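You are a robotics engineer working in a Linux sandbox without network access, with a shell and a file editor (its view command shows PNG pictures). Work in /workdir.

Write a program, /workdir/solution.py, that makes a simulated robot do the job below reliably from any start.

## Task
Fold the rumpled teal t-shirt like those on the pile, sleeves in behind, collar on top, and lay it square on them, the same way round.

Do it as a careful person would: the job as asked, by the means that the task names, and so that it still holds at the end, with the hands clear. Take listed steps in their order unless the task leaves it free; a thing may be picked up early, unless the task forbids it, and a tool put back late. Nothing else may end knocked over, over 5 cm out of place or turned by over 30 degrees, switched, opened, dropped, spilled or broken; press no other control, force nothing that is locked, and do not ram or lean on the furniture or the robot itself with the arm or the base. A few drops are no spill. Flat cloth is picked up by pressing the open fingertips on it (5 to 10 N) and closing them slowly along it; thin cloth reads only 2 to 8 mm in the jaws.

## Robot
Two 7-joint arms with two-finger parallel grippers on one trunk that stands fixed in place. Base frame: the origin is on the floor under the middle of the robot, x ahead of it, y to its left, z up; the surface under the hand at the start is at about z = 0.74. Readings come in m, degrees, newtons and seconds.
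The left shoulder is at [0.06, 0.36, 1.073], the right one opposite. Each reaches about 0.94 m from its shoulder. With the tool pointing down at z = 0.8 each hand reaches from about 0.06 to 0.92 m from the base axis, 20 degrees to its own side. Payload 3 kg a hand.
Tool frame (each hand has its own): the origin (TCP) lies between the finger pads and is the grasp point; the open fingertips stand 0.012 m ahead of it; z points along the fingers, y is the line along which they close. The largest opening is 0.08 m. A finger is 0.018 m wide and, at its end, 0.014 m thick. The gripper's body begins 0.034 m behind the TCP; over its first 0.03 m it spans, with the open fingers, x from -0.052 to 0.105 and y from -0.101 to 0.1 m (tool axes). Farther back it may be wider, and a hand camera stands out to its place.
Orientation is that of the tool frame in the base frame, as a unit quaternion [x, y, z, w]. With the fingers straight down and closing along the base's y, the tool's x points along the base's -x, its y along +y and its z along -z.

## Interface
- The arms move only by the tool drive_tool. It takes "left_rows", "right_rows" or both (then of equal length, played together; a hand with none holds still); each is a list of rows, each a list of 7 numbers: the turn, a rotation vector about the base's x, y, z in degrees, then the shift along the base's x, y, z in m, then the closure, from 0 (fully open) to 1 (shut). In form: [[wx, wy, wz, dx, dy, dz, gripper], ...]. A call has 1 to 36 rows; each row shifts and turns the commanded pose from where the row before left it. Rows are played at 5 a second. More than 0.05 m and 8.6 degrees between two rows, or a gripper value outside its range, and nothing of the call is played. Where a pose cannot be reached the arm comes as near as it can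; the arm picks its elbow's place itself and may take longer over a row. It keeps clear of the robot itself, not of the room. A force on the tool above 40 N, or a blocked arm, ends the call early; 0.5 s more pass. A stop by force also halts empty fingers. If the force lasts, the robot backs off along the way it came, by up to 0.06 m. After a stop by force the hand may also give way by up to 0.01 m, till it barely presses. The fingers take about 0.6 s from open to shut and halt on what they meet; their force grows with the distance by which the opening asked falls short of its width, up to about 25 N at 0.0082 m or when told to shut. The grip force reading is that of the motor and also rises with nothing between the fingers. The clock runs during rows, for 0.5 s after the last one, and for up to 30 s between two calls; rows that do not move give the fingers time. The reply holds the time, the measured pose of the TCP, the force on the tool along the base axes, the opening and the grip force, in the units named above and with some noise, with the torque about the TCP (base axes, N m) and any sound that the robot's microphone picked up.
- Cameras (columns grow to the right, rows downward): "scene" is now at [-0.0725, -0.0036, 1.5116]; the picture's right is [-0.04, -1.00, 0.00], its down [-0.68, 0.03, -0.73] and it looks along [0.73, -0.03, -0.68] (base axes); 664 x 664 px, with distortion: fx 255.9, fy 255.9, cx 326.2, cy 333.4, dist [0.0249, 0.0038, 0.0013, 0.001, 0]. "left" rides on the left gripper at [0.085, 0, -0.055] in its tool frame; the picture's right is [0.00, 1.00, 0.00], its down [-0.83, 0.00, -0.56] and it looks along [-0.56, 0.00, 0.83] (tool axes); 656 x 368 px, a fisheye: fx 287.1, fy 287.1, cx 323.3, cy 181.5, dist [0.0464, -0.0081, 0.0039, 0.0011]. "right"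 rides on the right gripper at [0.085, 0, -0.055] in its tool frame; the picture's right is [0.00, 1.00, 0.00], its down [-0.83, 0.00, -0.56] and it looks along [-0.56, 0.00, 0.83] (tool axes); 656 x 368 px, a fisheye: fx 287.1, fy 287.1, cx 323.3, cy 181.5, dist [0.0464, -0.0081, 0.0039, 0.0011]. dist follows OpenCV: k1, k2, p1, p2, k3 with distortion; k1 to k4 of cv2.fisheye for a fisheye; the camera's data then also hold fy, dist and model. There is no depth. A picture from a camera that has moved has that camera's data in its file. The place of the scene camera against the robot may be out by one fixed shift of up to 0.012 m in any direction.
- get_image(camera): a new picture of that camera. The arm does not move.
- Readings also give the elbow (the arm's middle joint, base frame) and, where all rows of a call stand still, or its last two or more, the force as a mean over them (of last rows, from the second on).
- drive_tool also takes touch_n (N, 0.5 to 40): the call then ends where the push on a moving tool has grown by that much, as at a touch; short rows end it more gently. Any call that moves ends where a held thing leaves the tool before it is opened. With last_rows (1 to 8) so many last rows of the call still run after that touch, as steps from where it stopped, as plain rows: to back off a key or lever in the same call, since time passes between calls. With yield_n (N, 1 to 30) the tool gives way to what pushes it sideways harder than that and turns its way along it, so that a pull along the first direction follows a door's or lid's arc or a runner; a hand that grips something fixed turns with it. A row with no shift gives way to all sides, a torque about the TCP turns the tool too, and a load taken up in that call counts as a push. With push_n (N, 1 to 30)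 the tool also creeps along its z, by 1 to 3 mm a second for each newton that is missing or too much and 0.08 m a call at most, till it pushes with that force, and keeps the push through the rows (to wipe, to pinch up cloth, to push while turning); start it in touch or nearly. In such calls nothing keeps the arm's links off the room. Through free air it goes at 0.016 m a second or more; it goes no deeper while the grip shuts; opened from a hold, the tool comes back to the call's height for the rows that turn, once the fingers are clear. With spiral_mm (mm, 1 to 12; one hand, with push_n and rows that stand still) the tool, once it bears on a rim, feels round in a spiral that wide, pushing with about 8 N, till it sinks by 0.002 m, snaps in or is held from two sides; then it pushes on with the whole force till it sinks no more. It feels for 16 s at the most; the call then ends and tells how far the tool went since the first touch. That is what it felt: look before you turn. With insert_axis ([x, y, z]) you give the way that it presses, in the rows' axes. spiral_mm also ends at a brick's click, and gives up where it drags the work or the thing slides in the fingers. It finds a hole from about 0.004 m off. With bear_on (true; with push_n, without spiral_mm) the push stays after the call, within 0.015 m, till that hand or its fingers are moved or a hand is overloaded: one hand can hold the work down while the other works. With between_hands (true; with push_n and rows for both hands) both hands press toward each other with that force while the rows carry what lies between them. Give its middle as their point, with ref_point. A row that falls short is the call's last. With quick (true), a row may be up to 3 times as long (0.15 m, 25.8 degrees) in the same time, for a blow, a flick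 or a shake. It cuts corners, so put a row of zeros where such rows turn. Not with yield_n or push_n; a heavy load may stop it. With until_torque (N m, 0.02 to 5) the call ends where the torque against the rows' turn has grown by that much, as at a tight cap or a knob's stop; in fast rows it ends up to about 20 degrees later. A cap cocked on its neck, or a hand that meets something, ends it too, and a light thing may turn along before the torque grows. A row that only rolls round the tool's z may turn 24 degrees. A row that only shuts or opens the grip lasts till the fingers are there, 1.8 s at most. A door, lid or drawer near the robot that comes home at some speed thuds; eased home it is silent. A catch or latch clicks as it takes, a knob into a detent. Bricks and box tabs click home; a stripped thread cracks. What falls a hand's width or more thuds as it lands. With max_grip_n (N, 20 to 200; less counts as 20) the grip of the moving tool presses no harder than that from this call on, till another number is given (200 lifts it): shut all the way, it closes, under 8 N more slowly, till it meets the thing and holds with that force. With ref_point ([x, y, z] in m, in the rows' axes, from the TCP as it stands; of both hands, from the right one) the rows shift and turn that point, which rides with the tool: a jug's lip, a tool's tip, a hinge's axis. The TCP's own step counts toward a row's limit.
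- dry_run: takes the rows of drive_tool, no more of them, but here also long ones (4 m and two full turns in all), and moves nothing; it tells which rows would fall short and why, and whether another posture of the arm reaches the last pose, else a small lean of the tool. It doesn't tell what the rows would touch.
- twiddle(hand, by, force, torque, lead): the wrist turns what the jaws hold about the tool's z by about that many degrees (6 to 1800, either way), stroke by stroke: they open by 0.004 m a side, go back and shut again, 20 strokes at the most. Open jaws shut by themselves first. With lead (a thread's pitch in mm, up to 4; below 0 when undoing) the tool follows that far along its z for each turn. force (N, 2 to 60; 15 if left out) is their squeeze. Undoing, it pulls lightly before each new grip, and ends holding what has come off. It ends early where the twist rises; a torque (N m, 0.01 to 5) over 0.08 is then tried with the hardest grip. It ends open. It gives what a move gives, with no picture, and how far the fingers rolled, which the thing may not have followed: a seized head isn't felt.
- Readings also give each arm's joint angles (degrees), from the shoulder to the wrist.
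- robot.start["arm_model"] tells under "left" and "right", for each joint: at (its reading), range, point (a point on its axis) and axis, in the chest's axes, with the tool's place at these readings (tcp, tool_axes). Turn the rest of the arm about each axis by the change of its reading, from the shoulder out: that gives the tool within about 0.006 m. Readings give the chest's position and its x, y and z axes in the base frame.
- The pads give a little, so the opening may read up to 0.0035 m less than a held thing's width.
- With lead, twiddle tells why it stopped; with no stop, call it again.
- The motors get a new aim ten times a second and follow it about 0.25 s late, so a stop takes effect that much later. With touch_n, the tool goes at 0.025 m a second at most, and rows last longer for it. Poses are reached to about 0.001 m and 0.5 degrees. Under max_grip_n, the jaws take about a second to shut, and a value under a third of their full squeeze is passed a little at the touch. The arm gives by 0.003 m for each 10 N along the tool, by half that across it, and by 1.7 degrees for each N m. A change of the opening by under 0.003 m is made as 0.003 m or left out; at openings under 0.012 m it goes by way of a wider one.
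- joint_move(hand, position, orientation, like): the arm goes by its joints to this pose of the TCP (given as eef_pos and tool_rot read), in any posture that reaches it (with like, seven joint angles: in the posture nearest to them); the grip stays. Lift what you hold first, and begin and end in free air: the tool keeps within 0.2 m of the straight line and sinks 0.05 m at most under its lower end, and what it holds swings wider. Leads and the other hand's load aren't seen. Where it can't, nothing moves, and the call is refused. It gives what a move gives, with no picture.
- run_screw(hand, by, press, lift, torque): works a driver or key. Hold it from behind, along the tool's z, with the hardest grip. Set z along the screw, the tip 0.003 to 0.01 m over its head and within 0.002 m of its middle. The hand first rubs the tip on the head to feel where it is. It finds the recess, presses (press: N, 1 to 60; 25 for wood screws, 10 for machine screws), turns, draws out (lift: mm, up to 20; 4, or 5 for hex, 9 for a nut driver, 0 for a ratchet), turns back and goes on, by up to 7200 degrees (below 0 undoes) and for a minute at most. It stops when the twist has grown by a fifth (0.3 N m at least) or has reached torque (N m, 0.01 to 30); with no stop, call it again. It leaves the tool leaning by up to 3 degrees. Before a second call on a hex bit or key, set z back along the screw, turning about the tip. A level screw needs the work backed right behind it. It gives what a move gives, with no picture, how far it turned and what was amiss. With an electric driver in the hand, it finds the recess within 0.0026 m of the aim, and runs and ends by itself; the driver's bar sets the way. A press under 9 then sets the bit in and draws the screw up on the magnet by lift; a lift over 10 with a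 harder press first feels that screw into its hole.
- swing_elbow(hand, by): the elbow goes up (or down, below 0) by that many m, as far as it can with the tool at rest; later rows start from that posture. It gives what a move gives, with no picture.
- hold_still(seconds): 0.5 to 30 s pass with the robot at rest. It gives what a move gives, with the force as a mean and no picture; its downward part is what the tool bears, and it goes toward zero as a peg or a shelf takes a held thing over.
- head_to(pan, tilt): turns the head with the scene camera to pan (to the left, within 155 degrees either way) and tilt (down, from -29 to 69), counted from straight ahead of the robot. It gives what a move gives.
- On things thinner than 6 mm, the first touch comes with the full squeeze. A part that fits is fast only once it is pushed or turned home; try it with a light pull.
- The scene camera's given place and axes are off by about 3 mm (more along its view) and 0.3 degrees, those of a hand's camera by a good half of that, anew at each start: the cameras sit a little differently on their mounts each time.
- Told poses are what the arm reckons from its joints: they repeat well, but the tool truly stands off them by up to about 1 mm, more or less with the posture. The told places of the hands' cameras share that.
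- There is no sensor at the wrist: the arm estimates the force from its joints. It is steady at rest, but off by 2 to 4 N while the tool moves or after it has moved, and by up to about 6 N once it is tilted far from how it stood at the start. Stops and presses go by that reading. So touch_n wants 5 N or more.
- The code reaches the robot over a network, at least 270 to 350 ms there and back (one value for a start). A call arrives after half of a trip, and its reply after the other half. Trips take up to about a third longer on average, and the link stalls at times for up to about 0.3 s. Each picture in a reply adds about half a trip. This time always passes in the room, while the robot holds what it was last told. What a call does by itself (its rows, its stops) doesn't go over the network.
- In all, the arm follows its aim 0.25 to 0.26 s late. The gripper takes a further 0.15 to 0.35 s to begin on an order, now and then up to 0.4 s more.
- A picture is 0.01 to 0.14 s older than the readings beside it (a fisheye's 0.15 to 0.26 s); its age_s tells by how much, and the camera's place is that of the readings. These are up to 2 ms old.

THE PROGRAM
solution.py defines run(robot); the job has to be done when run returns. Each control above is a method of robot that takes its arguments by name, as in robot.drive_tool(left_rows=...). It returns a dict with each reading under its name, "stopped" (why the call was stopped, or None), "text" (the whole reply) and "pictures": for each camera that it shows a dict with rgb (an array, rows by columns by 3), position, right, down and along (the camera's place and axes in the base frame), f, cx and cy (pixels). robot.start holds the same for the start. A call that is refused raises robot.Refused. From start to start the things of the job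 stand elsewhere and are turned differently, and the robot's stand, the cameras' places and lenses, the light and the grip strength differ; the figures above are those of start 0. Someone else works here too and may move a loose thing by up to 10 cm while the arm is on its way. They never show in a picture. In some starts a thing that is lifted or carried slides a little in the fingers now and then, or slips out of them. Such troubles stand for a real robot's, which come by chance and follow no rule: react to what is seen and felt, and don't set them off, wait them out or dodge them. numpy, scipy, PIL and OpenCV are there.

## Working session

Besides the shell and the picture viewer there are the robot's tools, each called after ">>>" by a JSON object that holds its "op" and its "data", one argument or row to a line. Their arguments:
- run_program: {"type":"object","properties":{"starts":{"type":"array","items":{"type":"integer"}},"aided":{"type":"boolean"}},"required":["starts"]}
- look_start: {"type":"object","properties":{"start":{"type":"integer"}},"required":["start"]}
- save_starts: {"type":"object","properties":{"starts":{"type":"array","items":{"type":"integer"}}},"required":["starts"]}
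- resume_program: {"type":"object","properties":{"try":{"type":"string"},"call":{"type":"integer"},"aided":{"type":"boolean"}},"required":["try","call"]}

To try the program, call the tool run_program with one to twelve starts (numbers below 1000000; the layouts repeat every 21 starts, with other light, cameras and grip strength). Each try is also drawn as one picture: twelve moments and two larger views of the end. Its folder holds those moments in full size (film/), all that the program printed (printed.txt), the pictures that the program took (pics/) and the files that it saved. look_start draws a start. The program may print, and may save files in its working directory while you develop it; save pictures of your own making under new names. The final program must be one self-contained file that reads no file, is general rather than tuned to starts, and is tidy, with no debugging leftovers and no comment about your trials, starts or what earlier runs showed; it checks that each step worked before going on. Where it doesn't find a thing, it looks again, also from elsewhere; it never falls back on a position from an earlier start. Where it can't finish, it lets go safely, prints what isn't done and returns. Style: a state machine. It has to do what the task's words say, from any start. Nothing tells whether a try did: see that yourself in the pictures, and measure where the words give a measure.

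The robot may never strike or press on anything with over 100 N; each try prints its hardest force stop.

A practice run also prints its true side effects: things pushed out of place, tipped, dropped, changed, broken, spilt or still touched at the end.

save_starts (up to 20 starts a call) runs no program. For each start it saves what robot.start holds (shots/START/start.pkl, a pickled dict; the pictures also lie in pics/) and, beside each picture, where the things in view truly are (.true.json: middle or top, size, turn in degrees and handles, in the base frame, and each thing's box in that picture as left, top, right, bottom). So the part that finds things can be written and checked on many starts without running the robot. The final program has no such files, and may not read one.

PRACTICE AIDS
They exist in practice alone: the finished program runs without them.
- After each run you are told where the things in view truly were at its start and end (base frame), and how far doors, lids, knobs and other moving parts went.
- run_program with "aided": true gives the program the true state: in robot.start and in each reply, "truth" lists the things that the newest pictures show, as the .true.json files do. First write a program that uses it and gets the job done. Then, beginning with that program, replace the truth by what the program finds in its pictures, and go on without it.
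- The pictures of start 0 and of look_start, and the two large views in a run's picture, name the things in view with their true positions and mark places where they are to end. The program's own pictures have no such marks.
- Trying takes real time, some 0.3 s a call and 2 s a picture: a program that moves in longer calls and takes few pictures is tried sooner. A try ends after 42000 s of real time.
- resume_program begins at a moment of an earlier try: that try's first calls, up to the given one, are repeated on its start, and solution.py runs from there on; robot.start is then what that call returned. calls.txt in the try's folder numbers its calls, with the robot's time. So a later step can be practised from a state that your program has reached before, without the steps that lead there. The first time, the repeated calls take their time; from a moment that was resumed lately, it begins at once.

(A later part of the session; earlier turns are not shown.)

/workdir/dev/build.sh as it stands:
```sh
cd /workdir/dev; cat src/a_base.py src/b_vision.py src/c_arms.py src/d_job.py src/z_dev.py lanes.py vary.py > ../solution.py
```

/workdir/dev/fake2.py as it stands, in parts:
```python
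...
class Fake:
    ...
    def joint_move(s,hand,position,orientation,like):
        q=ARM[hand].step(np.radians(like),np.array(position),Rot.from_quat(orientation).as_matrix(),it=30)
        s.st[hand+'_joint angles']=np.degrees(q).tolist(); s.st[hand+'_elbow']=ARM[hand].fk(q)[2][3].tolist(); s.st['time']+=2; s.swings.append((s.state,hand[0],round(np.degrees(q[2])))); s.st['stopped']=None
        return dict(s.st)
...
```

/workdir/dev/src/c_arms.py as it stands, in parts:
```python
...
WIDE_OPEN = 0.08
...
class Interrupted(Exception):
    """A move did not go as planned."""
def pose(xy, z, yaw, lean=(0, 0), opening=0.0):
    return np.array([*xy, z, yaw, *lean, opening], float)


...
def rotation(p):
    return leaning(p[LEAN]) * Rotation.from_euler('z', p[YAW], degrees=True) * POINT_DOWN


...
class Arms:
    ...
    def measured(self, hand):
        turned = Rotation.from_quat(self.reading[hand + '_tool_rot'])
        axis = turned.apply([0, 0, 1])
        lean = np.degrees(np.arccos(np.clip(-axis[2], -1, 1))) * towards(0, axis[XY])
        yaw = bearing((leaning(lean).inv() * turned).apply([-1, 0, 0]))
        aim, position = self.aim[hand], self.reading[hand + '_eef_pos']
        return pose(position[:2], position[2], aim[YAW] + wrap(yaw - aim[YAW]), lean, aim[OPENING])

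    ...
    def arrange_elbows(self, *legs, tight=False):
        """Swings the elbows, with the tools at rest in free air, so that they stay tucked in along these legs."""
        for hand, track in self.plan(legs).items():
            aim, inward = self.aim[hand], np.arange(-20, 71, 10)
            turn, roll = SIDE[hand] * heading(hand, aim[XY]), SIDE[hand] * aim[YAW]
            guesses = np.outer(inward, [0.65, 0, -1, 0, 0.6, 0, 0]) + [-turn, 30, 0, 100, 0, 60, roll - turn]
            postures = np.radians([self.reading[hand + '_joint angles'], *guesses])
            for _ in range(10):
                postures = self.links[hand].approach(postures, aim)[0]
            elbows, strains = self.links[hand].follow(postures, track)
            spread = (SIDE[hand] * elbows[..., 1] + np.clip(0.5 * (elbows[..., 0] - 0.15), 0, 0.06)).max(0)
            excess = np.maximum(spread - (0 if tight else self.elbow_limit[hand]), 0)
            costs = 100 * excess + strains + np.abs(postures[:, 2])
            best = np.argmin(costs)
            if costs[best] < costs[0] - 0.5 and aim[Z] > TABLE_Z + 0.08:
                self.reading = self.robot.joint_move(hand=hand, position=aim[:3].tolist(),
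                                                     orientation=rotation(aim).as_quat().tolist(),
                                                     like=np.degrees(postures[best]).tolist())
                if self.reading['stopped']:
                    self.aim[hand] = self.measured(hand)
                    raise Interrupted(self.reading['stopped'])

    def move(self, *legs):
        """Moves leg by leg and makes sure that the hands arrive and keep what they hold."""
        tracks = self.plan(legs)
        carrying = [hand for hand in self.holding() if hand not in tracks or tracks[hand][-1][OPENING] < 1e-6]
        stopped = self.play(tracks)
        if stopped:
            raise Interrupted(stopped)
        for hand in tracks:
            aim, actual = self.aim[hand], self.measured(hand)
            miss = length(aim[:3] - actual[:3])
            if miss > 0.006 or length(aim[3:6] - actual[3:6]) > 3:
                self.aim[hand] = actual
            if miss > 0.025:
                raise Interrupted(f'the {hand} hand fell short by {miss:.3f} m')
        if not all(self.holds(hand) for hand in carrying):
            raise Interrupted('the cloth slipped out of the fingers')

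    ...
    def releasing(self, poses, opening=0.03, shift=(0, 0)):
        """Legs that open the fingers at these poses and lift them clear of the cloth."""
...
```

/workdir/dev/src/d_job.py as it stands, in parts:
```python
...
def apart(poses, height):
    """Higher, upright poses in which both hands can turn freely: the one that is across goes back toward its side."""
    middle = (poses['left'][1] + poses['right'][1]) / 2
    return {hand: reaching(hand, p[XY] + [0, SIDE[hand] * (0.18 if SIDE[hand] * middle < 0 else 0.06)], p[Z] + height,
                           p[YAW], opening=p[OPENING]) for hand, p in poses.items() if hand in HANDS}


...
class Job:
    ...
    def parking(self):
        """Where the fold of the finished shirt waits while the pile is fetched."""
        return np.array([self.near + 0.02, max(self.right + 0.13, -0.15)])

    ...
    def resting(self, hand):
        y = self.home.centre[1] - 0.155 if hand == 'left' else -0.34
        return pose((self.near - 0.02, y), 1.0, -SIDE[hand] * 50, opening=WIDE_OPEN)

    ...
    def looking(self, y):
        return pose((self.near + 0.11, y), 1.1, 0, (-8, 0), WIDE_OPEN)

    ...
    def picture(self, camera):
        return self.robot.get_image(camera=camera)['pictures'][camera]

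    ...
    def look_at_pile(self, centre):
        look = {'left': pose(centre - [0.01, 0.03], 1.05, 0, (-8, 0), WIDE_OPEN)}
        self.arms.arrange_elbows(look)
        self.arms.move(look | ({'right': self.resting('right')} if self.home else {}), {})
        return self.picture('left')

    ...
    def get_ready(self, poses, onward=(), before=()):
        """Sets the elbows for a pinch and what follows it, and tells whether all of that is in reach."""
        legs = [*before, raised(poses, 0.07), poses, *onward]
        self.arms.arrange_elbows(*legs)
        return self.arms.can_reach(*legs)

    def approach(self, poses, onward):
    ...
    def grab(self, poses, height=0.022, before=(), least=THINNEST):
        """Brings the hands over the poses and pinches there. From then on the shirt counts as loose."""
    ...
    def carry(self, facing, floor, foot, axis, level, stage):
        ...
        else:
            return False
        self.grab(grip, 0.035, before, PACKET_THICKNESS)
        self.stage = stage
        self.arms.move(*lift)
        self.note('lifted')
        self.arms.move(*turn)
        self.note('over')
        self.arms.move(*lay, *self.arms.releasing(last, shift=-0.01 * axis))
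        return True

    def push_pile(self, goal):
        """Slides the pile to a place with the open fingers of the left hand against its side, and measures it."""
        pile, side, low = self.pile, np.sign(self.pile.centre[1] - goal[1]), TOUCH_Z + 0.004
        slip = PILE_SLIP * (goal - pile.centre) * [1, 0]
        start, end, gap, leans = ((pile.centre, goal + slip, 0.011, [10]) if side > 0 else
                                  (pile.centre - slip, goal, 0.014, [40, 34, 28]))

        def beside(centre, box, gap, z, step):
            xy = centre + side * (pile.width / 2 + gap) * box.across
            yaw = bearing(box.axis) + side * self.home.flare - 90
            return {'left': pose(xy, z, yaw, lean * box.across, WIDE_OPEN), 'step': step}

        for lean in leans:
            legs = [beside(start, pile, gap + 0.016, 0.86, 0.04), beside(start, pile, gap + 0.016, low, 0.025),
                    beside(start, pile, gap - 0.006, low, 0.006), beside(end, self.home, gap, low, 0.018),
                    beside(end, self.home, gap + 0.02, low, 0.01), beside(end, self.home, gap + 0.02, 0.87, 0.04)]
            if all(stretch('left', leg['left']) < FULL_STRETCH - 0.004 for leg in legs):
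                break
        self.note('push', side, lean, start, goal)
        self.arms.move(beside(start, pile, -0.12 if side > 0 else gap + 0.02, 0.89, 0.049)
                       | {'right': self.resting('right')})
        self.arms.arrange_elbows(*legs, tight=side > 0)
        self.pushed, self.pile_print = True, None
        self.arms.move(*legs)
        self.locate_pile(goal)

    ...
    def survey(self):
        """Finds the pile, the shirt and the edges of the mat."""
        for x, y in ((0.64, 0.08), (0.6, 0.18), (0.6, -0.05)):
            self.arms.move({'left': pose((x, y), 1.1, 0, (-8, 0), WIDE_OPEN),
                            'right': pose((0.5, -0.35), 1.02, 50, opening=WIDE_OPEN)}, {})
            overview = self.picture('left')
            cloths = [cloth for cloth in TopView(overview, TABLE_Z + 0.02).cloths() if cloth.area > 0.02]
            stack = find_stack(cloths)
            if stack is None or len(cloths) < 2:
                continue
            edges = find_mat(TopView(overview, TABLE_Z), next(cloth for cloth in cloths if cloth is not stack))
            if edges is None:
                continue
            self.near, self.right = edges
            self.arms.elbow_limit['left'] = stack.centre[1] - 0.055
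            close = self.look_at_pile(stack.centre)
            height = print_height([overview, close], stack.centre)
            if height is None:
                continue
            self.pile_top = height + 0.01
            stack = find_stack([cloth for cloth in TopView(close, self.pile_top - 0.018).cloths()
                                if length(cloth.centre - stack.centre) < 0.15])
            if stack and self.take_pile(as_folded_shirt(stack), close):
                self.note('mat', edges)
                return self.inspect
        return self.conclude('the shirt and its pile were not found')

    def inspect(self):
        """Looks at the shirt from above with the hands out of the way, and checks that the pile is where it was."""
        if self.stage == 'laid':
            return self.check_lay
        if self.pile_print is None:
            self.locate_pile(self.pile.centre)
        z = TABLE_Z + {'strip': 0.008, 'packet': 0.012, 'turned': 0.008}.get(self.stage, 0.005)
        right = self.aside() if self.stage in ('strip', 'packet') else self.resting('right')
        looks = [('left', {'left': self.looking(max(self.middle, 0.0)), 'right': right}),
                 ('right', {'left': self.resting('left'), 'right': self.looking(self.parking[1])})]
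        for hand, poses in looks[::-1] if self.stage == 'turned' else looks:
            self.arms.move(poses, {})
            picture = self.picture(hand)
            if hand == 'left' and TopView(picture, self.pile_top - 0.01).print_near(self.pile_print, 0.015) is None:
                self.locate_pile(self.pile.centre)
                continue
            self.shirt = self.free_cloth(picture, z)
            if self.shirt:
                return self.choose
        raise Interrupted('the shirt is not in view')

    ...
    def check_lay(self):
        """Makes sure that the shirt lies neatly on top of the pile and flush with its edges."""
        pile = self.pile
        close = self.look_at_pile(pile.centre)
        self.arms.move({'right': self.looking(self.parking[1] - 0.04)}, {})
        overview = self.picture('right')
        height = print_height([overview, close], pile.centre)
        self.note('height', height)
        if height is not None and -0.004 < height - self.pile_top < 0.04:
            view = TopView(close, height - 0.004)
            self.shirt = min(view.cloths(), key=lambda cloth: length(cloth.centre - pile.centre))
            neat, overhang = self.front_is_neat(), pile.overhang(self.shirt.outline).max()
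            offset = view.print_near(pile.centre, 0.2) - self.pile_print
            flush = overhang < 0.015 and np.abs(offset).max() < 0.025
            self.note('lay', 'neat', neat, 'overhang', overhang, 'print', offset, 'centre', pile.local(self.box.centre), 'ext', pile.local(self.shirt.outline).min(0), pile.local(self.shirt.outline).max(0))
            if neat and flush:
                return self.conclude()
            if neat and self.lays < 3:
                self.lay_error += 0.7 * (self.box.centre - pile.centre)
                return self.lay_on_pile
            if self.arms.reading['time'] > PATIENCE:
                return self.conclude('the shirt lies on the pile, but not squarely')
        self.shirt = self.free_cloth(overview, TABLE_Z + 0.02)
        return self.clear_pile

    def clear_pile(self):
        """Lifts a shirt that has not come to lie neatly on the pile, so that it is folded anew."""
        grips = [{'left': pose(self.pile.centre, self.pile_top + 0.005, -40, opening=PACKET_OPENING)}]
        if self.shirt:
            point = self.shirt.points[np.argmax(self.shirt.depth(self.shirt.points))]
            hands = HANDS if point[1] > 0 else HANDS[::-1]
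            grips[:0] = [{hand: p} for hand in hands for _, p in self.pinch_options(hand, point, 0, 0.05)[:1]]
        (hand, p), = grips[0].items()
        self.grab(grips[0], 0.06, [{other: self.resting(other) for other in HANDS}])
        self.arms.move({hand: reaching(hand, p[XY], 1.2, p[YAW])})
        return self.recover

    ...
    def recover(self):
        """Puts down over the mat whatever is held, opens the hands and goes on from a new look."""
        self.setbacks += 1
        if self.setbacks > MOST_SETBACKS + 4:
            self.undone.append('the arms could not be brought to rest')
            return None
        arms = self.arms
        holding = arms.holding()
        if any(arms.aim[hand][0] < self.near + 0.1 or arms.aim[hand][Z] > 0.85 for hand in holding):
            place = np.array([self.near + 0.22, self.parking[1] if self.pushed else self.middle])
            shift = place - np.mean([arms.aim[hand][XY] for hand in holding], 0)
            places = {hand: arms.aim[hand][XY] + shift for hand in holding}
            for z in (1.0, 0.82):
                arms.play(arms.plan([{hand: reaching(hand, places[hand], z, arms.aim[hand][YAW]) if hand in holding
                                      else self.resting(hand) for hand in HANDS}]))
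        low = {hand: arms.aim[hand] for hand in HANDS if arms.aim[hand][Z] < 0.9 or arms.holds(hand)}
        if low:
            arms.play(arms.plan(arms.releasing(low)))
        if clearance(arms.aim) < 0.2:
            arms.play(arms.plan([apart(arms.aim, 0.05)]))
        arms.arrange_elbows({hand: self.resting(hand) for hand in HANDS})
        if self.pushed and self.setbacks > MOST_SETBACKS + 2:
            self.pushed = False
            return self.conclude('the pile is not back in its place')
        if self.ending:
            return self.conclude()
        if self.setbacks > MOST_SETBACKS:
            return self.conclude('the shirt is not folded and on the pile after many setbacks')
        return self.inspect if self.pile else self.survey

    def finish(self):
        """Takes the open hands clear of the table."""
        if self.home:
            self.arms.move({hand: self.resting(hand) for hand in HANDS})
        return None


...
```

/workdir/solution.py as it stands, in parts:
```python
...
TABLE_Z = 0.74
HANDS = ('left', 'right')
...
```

```bash
cd /workdir/dev; python3 - <<'EOF'
p='src/c_arms.py'; s=open(p).read()
old=s[s.index("            if costs[best] < costs[0] - 0.5 and aim[Z]"):s.index("    def move(self, *legs):")]
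new='''            if costs[best] < costs[0] - 0.5 and aim[Z] > TABLE_Z + 0.08:
                self.take_posture(hand, postures[best])

    def take_posture(self, hand, posture):
        aim = self.aim[hand]
        try:
            self.reading = self.robot.joint_move(hand=hand, position=aim[:3].tolist(), like=np.degrees(posture).tolist(),
                                                 orientation=rotation(aim).as_quat().tolist())
        except self.robot.Refused:
            return
        if self.reading['stopped']:
            self.aim[hand] = self.measured(hand)
            raise Interrupted(self.reading['stopped'])

    def travel(self, *legs):
        """Moves through free air with the elbows tucked in."""
        self.arrange_elbows(*legs)
        self.move(*legs)

'''
s=s.replace(old,new)
open(p,'w').write(s)
p='src/d_job.py'; s=open(p).read()
def rep(a,b):
    global s
    assert s.count(a)==1,(a,s.count(a)); s=s.replace(a,b)
rep('''        self.arms.arrange_elbows(look)
        self.arms.move(look | (''','''        self.arms.travel(look | (''')
rep("        self.arms.move(*lay, *self.arms.releasing(last, shift=-0.01 * axis))\n","        release = self.arms.releasing(last, shift=-0.01 * axis)\n        self.arms.move(*lay, *release, apart(release[-1], 0.05))\n")
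rep('''        self.arms.move(beside(start, pile, -0.12 if side > 0 else gap + 0.02, 0.89, 0.049)
                       | {''','''        self.arms.travel(beside(start, pile, -0.12 if side > 0 else gap + 0.02, 0.89, 0.049)
                         | {''')
rep("            self.arms.move(poses, {})\n            picture = self.picture(hand)","            self.arms.travel(poses, {})\n            picture = self.picture(hand)")
rep('''        self.arms.arrange_elbows(*legs)
        self.arms.move(*legs)
        self.trailed''','''        self.arms.travel(*legs)
        self.trailed''')
rep("self.arms.move({'right': self.looking(self.parking[1] - 0.04)}, {})","self.arms.travel({'right': self.looking(self.parking[1] - 0.04)}, {})")
rep("        self.grab(grips[0], 0.06, [{other: self.resting(other) for other in HANDS}])\n","        self.arms.travel({other: self.resting(other) for other in HANDS})\n        self.arms.arrange_elbows(grips[0])\n        self.grab(grips[0], 0.06)\n")
rep("        arms.arrange_elbows({hand: self.resting(hand) for hand in HANDS})\n","")
rep("            self.arms.move({hand: self.resting(hand) for hand in HANDS})\n        return None","            self.arms.travel({hand: self.resting(hand) for hand in HANDS})\n        return None")
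rep('''            self.arms.move({'left': pose((x, y), 1.1, 0, (-8, 0), WIDE_OPEN),
                            'right\'''','''            self.arms.travel({'left': pose((x, y), 1.1, 0, (-8, 0), WIDE_OPEN),
                              'right\'''')
open(p,'w').write(s)
EOF
sh build.sh; timeout 560 python3 fake2.py /workdir/solution.py 0 1 2 3 6 7 10 2>&1 | grep -v "CLOSE\|PILE" | cut -c1-400; grep -c "interrupted\|Trace" /tmp/fk/log*.txt
```

```text
The shirt lies folded on the pile.
0 time 272 cpu 10.8 finish [('survey', 'l', -9), ('fold_near_side', 'l', 1), ('fold_in_half', 'l', -18), ('fetch_pile', 'l', -11), ('fetch_pile', 'l', -50), ('fetch_pile', 'l', 4), ('return_pile', 'l', -14)] 
      fetch_pile (0.031, [0.39, 0.36], [0.79, 0.6, 0.76], -44)
      return_pile (0.034, [0.34, 0.37], [0.78, 0.45, 1.05], -16)
The shirt lies folded on the pile.
1 time 285 cpu 11.2 finish [('fold_far_side', 'l', 0), ('inspect', 'r', 0), ('fetch_pile', 'l', 0), ('fetch_pile', 'l', -53), ('fetch_pile', 'l', 4)] 
      fetch_pile (0.02, [0.31, 0.43], [0.74, 0.51, 0.89], 9)
The shirt lies folded on the pile.
2 time 272 cpu 10.4 finish [('survey', 'l', -28), ('take_tip', 'l', 1), ('take_side', 'l', -8), ('fold_in_half', 'r', -49), ('fetch_pile', 'l', -22), ('fetch_pile', 'l', -53), ('fetch_pile', 'l', 4), ('lay_on_pile', 'l', -22), ('return_pile', 'l', -30)] 
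      inspect (0.033, [0.08, 0.37], [0.5, 0.28, 1.0], -16)
      trail (0.023, [0.0, 0.38], [0.42, 0.28, 1.0], -5)
      spread (0.023, [0.32, 0.33], [0.68, 0.26, 0.79], 3)
      take_side (0.019, [0.37, 0.33], [0.82, 0.25, 0.83], 8)
      fold_far_side (0.019, [0.37, 0.33], [0.82, 0.25, 0.83], 8)
      fold_in_half (0.017, [0.34, 0.33], [0.7, 0.25, 0.8], 6)
      fetch_pile (0.02, [0.31, 0.33], [0.74, 0.41, 0.89], -18)
      lay_on_pile (0.029, [0.31, 0.32], [0.82, 0.22, 1.02], -7)
      finish (0.014, [0.09, 0.39], [0.5, 0.28, 1.0], -32)
The shirt lies folded on the pile.
3 time 299 cpu 11.5 finish [('fold_in_half', 'r', -49), ('inspect', 'l', 0), ('fetch_pile', 'l', 0), ('fetch_pile', 'l', -53), ('fetch_pile', 'l', 4)] 
      fetch_pile (0.02, [0.31, 0.43], [0.74, 0.51, 0.89], 9)
The shirt lies folded on the pile.
6 time 278 cpu 10.8 finish [('fold_in_half', 'r', -45), ('fetch_pile', 'l', -50), ('fetch_pile', 'l', 4), ('check_lay', 'r', 0)] 
      fetch_pile (0.034, [0.34, 0.42], [0.79, 0.51, 0.89], 8)
The shirt lies folded on the pile.
7 time 293 cpu 11.4 finish [('survey', 'l', -46), ('take_tip', 'l', 1), ('trail', 'l', 0), ('fold_in_half', 'l', -25), ('fold_in_half', 'r', -45), ('fetch_pile', 'l', -50), ('fetch_pile', 'l', -5), ('lay_on_pile', 'l', -22), ('return_pile', 'l', -34)] 
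      trail (0.029, [0.38, 0.32], [0.85, 0.27, 0.8], -3)
      spread (0.027, [0.36, 0.32], [0.85, 0.27, 0.9], -3)
      take_side (0.02, [0.37, 0.33], [0.83, 0.25, 0.83], 7)
      fold_far_side (0.02, [0.37, 0.33], [0.83, 0.25, 0.83], 7)
      fold_in_half (0.033, [0.35, 0.32], [0.73, 0.27, 0.8], -1)
      fetch_pile (0.014, [0.38, 0.33], [0.79, 0.56, 0.76], -44)
      lay_on_pile (0.03, [0.34, 0.33], [0.85, 0.22, 1.02], -3)
      return_pile (0.034, [0.34, 0.33], [0.78, 0.41, 1.05], -39)
The shirt lies folded on the pile.
10 time 273 cpu 8.5 finish [('survey', 'l', -46), ('take_tip', 'l', 1), ('spread', 'l', 0), ('fold_in_half', 'l', -25), ('fold_in_half', 'r', -45), ('fetch_pile', 'l', -50), ('fetch_pile', 'l', -5), ('lay_on_pile', 'l', -34), ('return_pile', 'l', -34)] 
      take_side (0.021, [0.37, 0.33], [0.82, 0.25, 0.83], 6)
      fold_far_side (0.021, [0.37, 0.33], [0.82, 0.25, 0.83], 7)
      fold_in_half (0.033, [0.35, 0.32], [0.73, 0.27, 0.8], -1)
      fetch_pile (0.014, [0.38, 0.33], [0.79, 0.56, 0.76], -44)
/tmp/fk/log.txt:0
/tmp/fk/log0.txt:0
/tmp/fk/log1.txt:0
/tmp/fk/log10.txt:0
/tmp/fk/log11.txt:0
/tmp/fk/log2.txt:0
/tmp/fk/log3.txt:0
/tmp/fk/log4.txt:0
/tmp/fk/log5.txt:0
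/tmp/fk/log6.txt:0
/tmp/fk/log7.txt:0
/tmp/fk/log8.txt:0
/tmp/fk/log9.txt:0
```

```bash
cd /workdir/dev; sh build.sh; rm -rf src_023; cp -r src src_023
```

```text
(no output)
```

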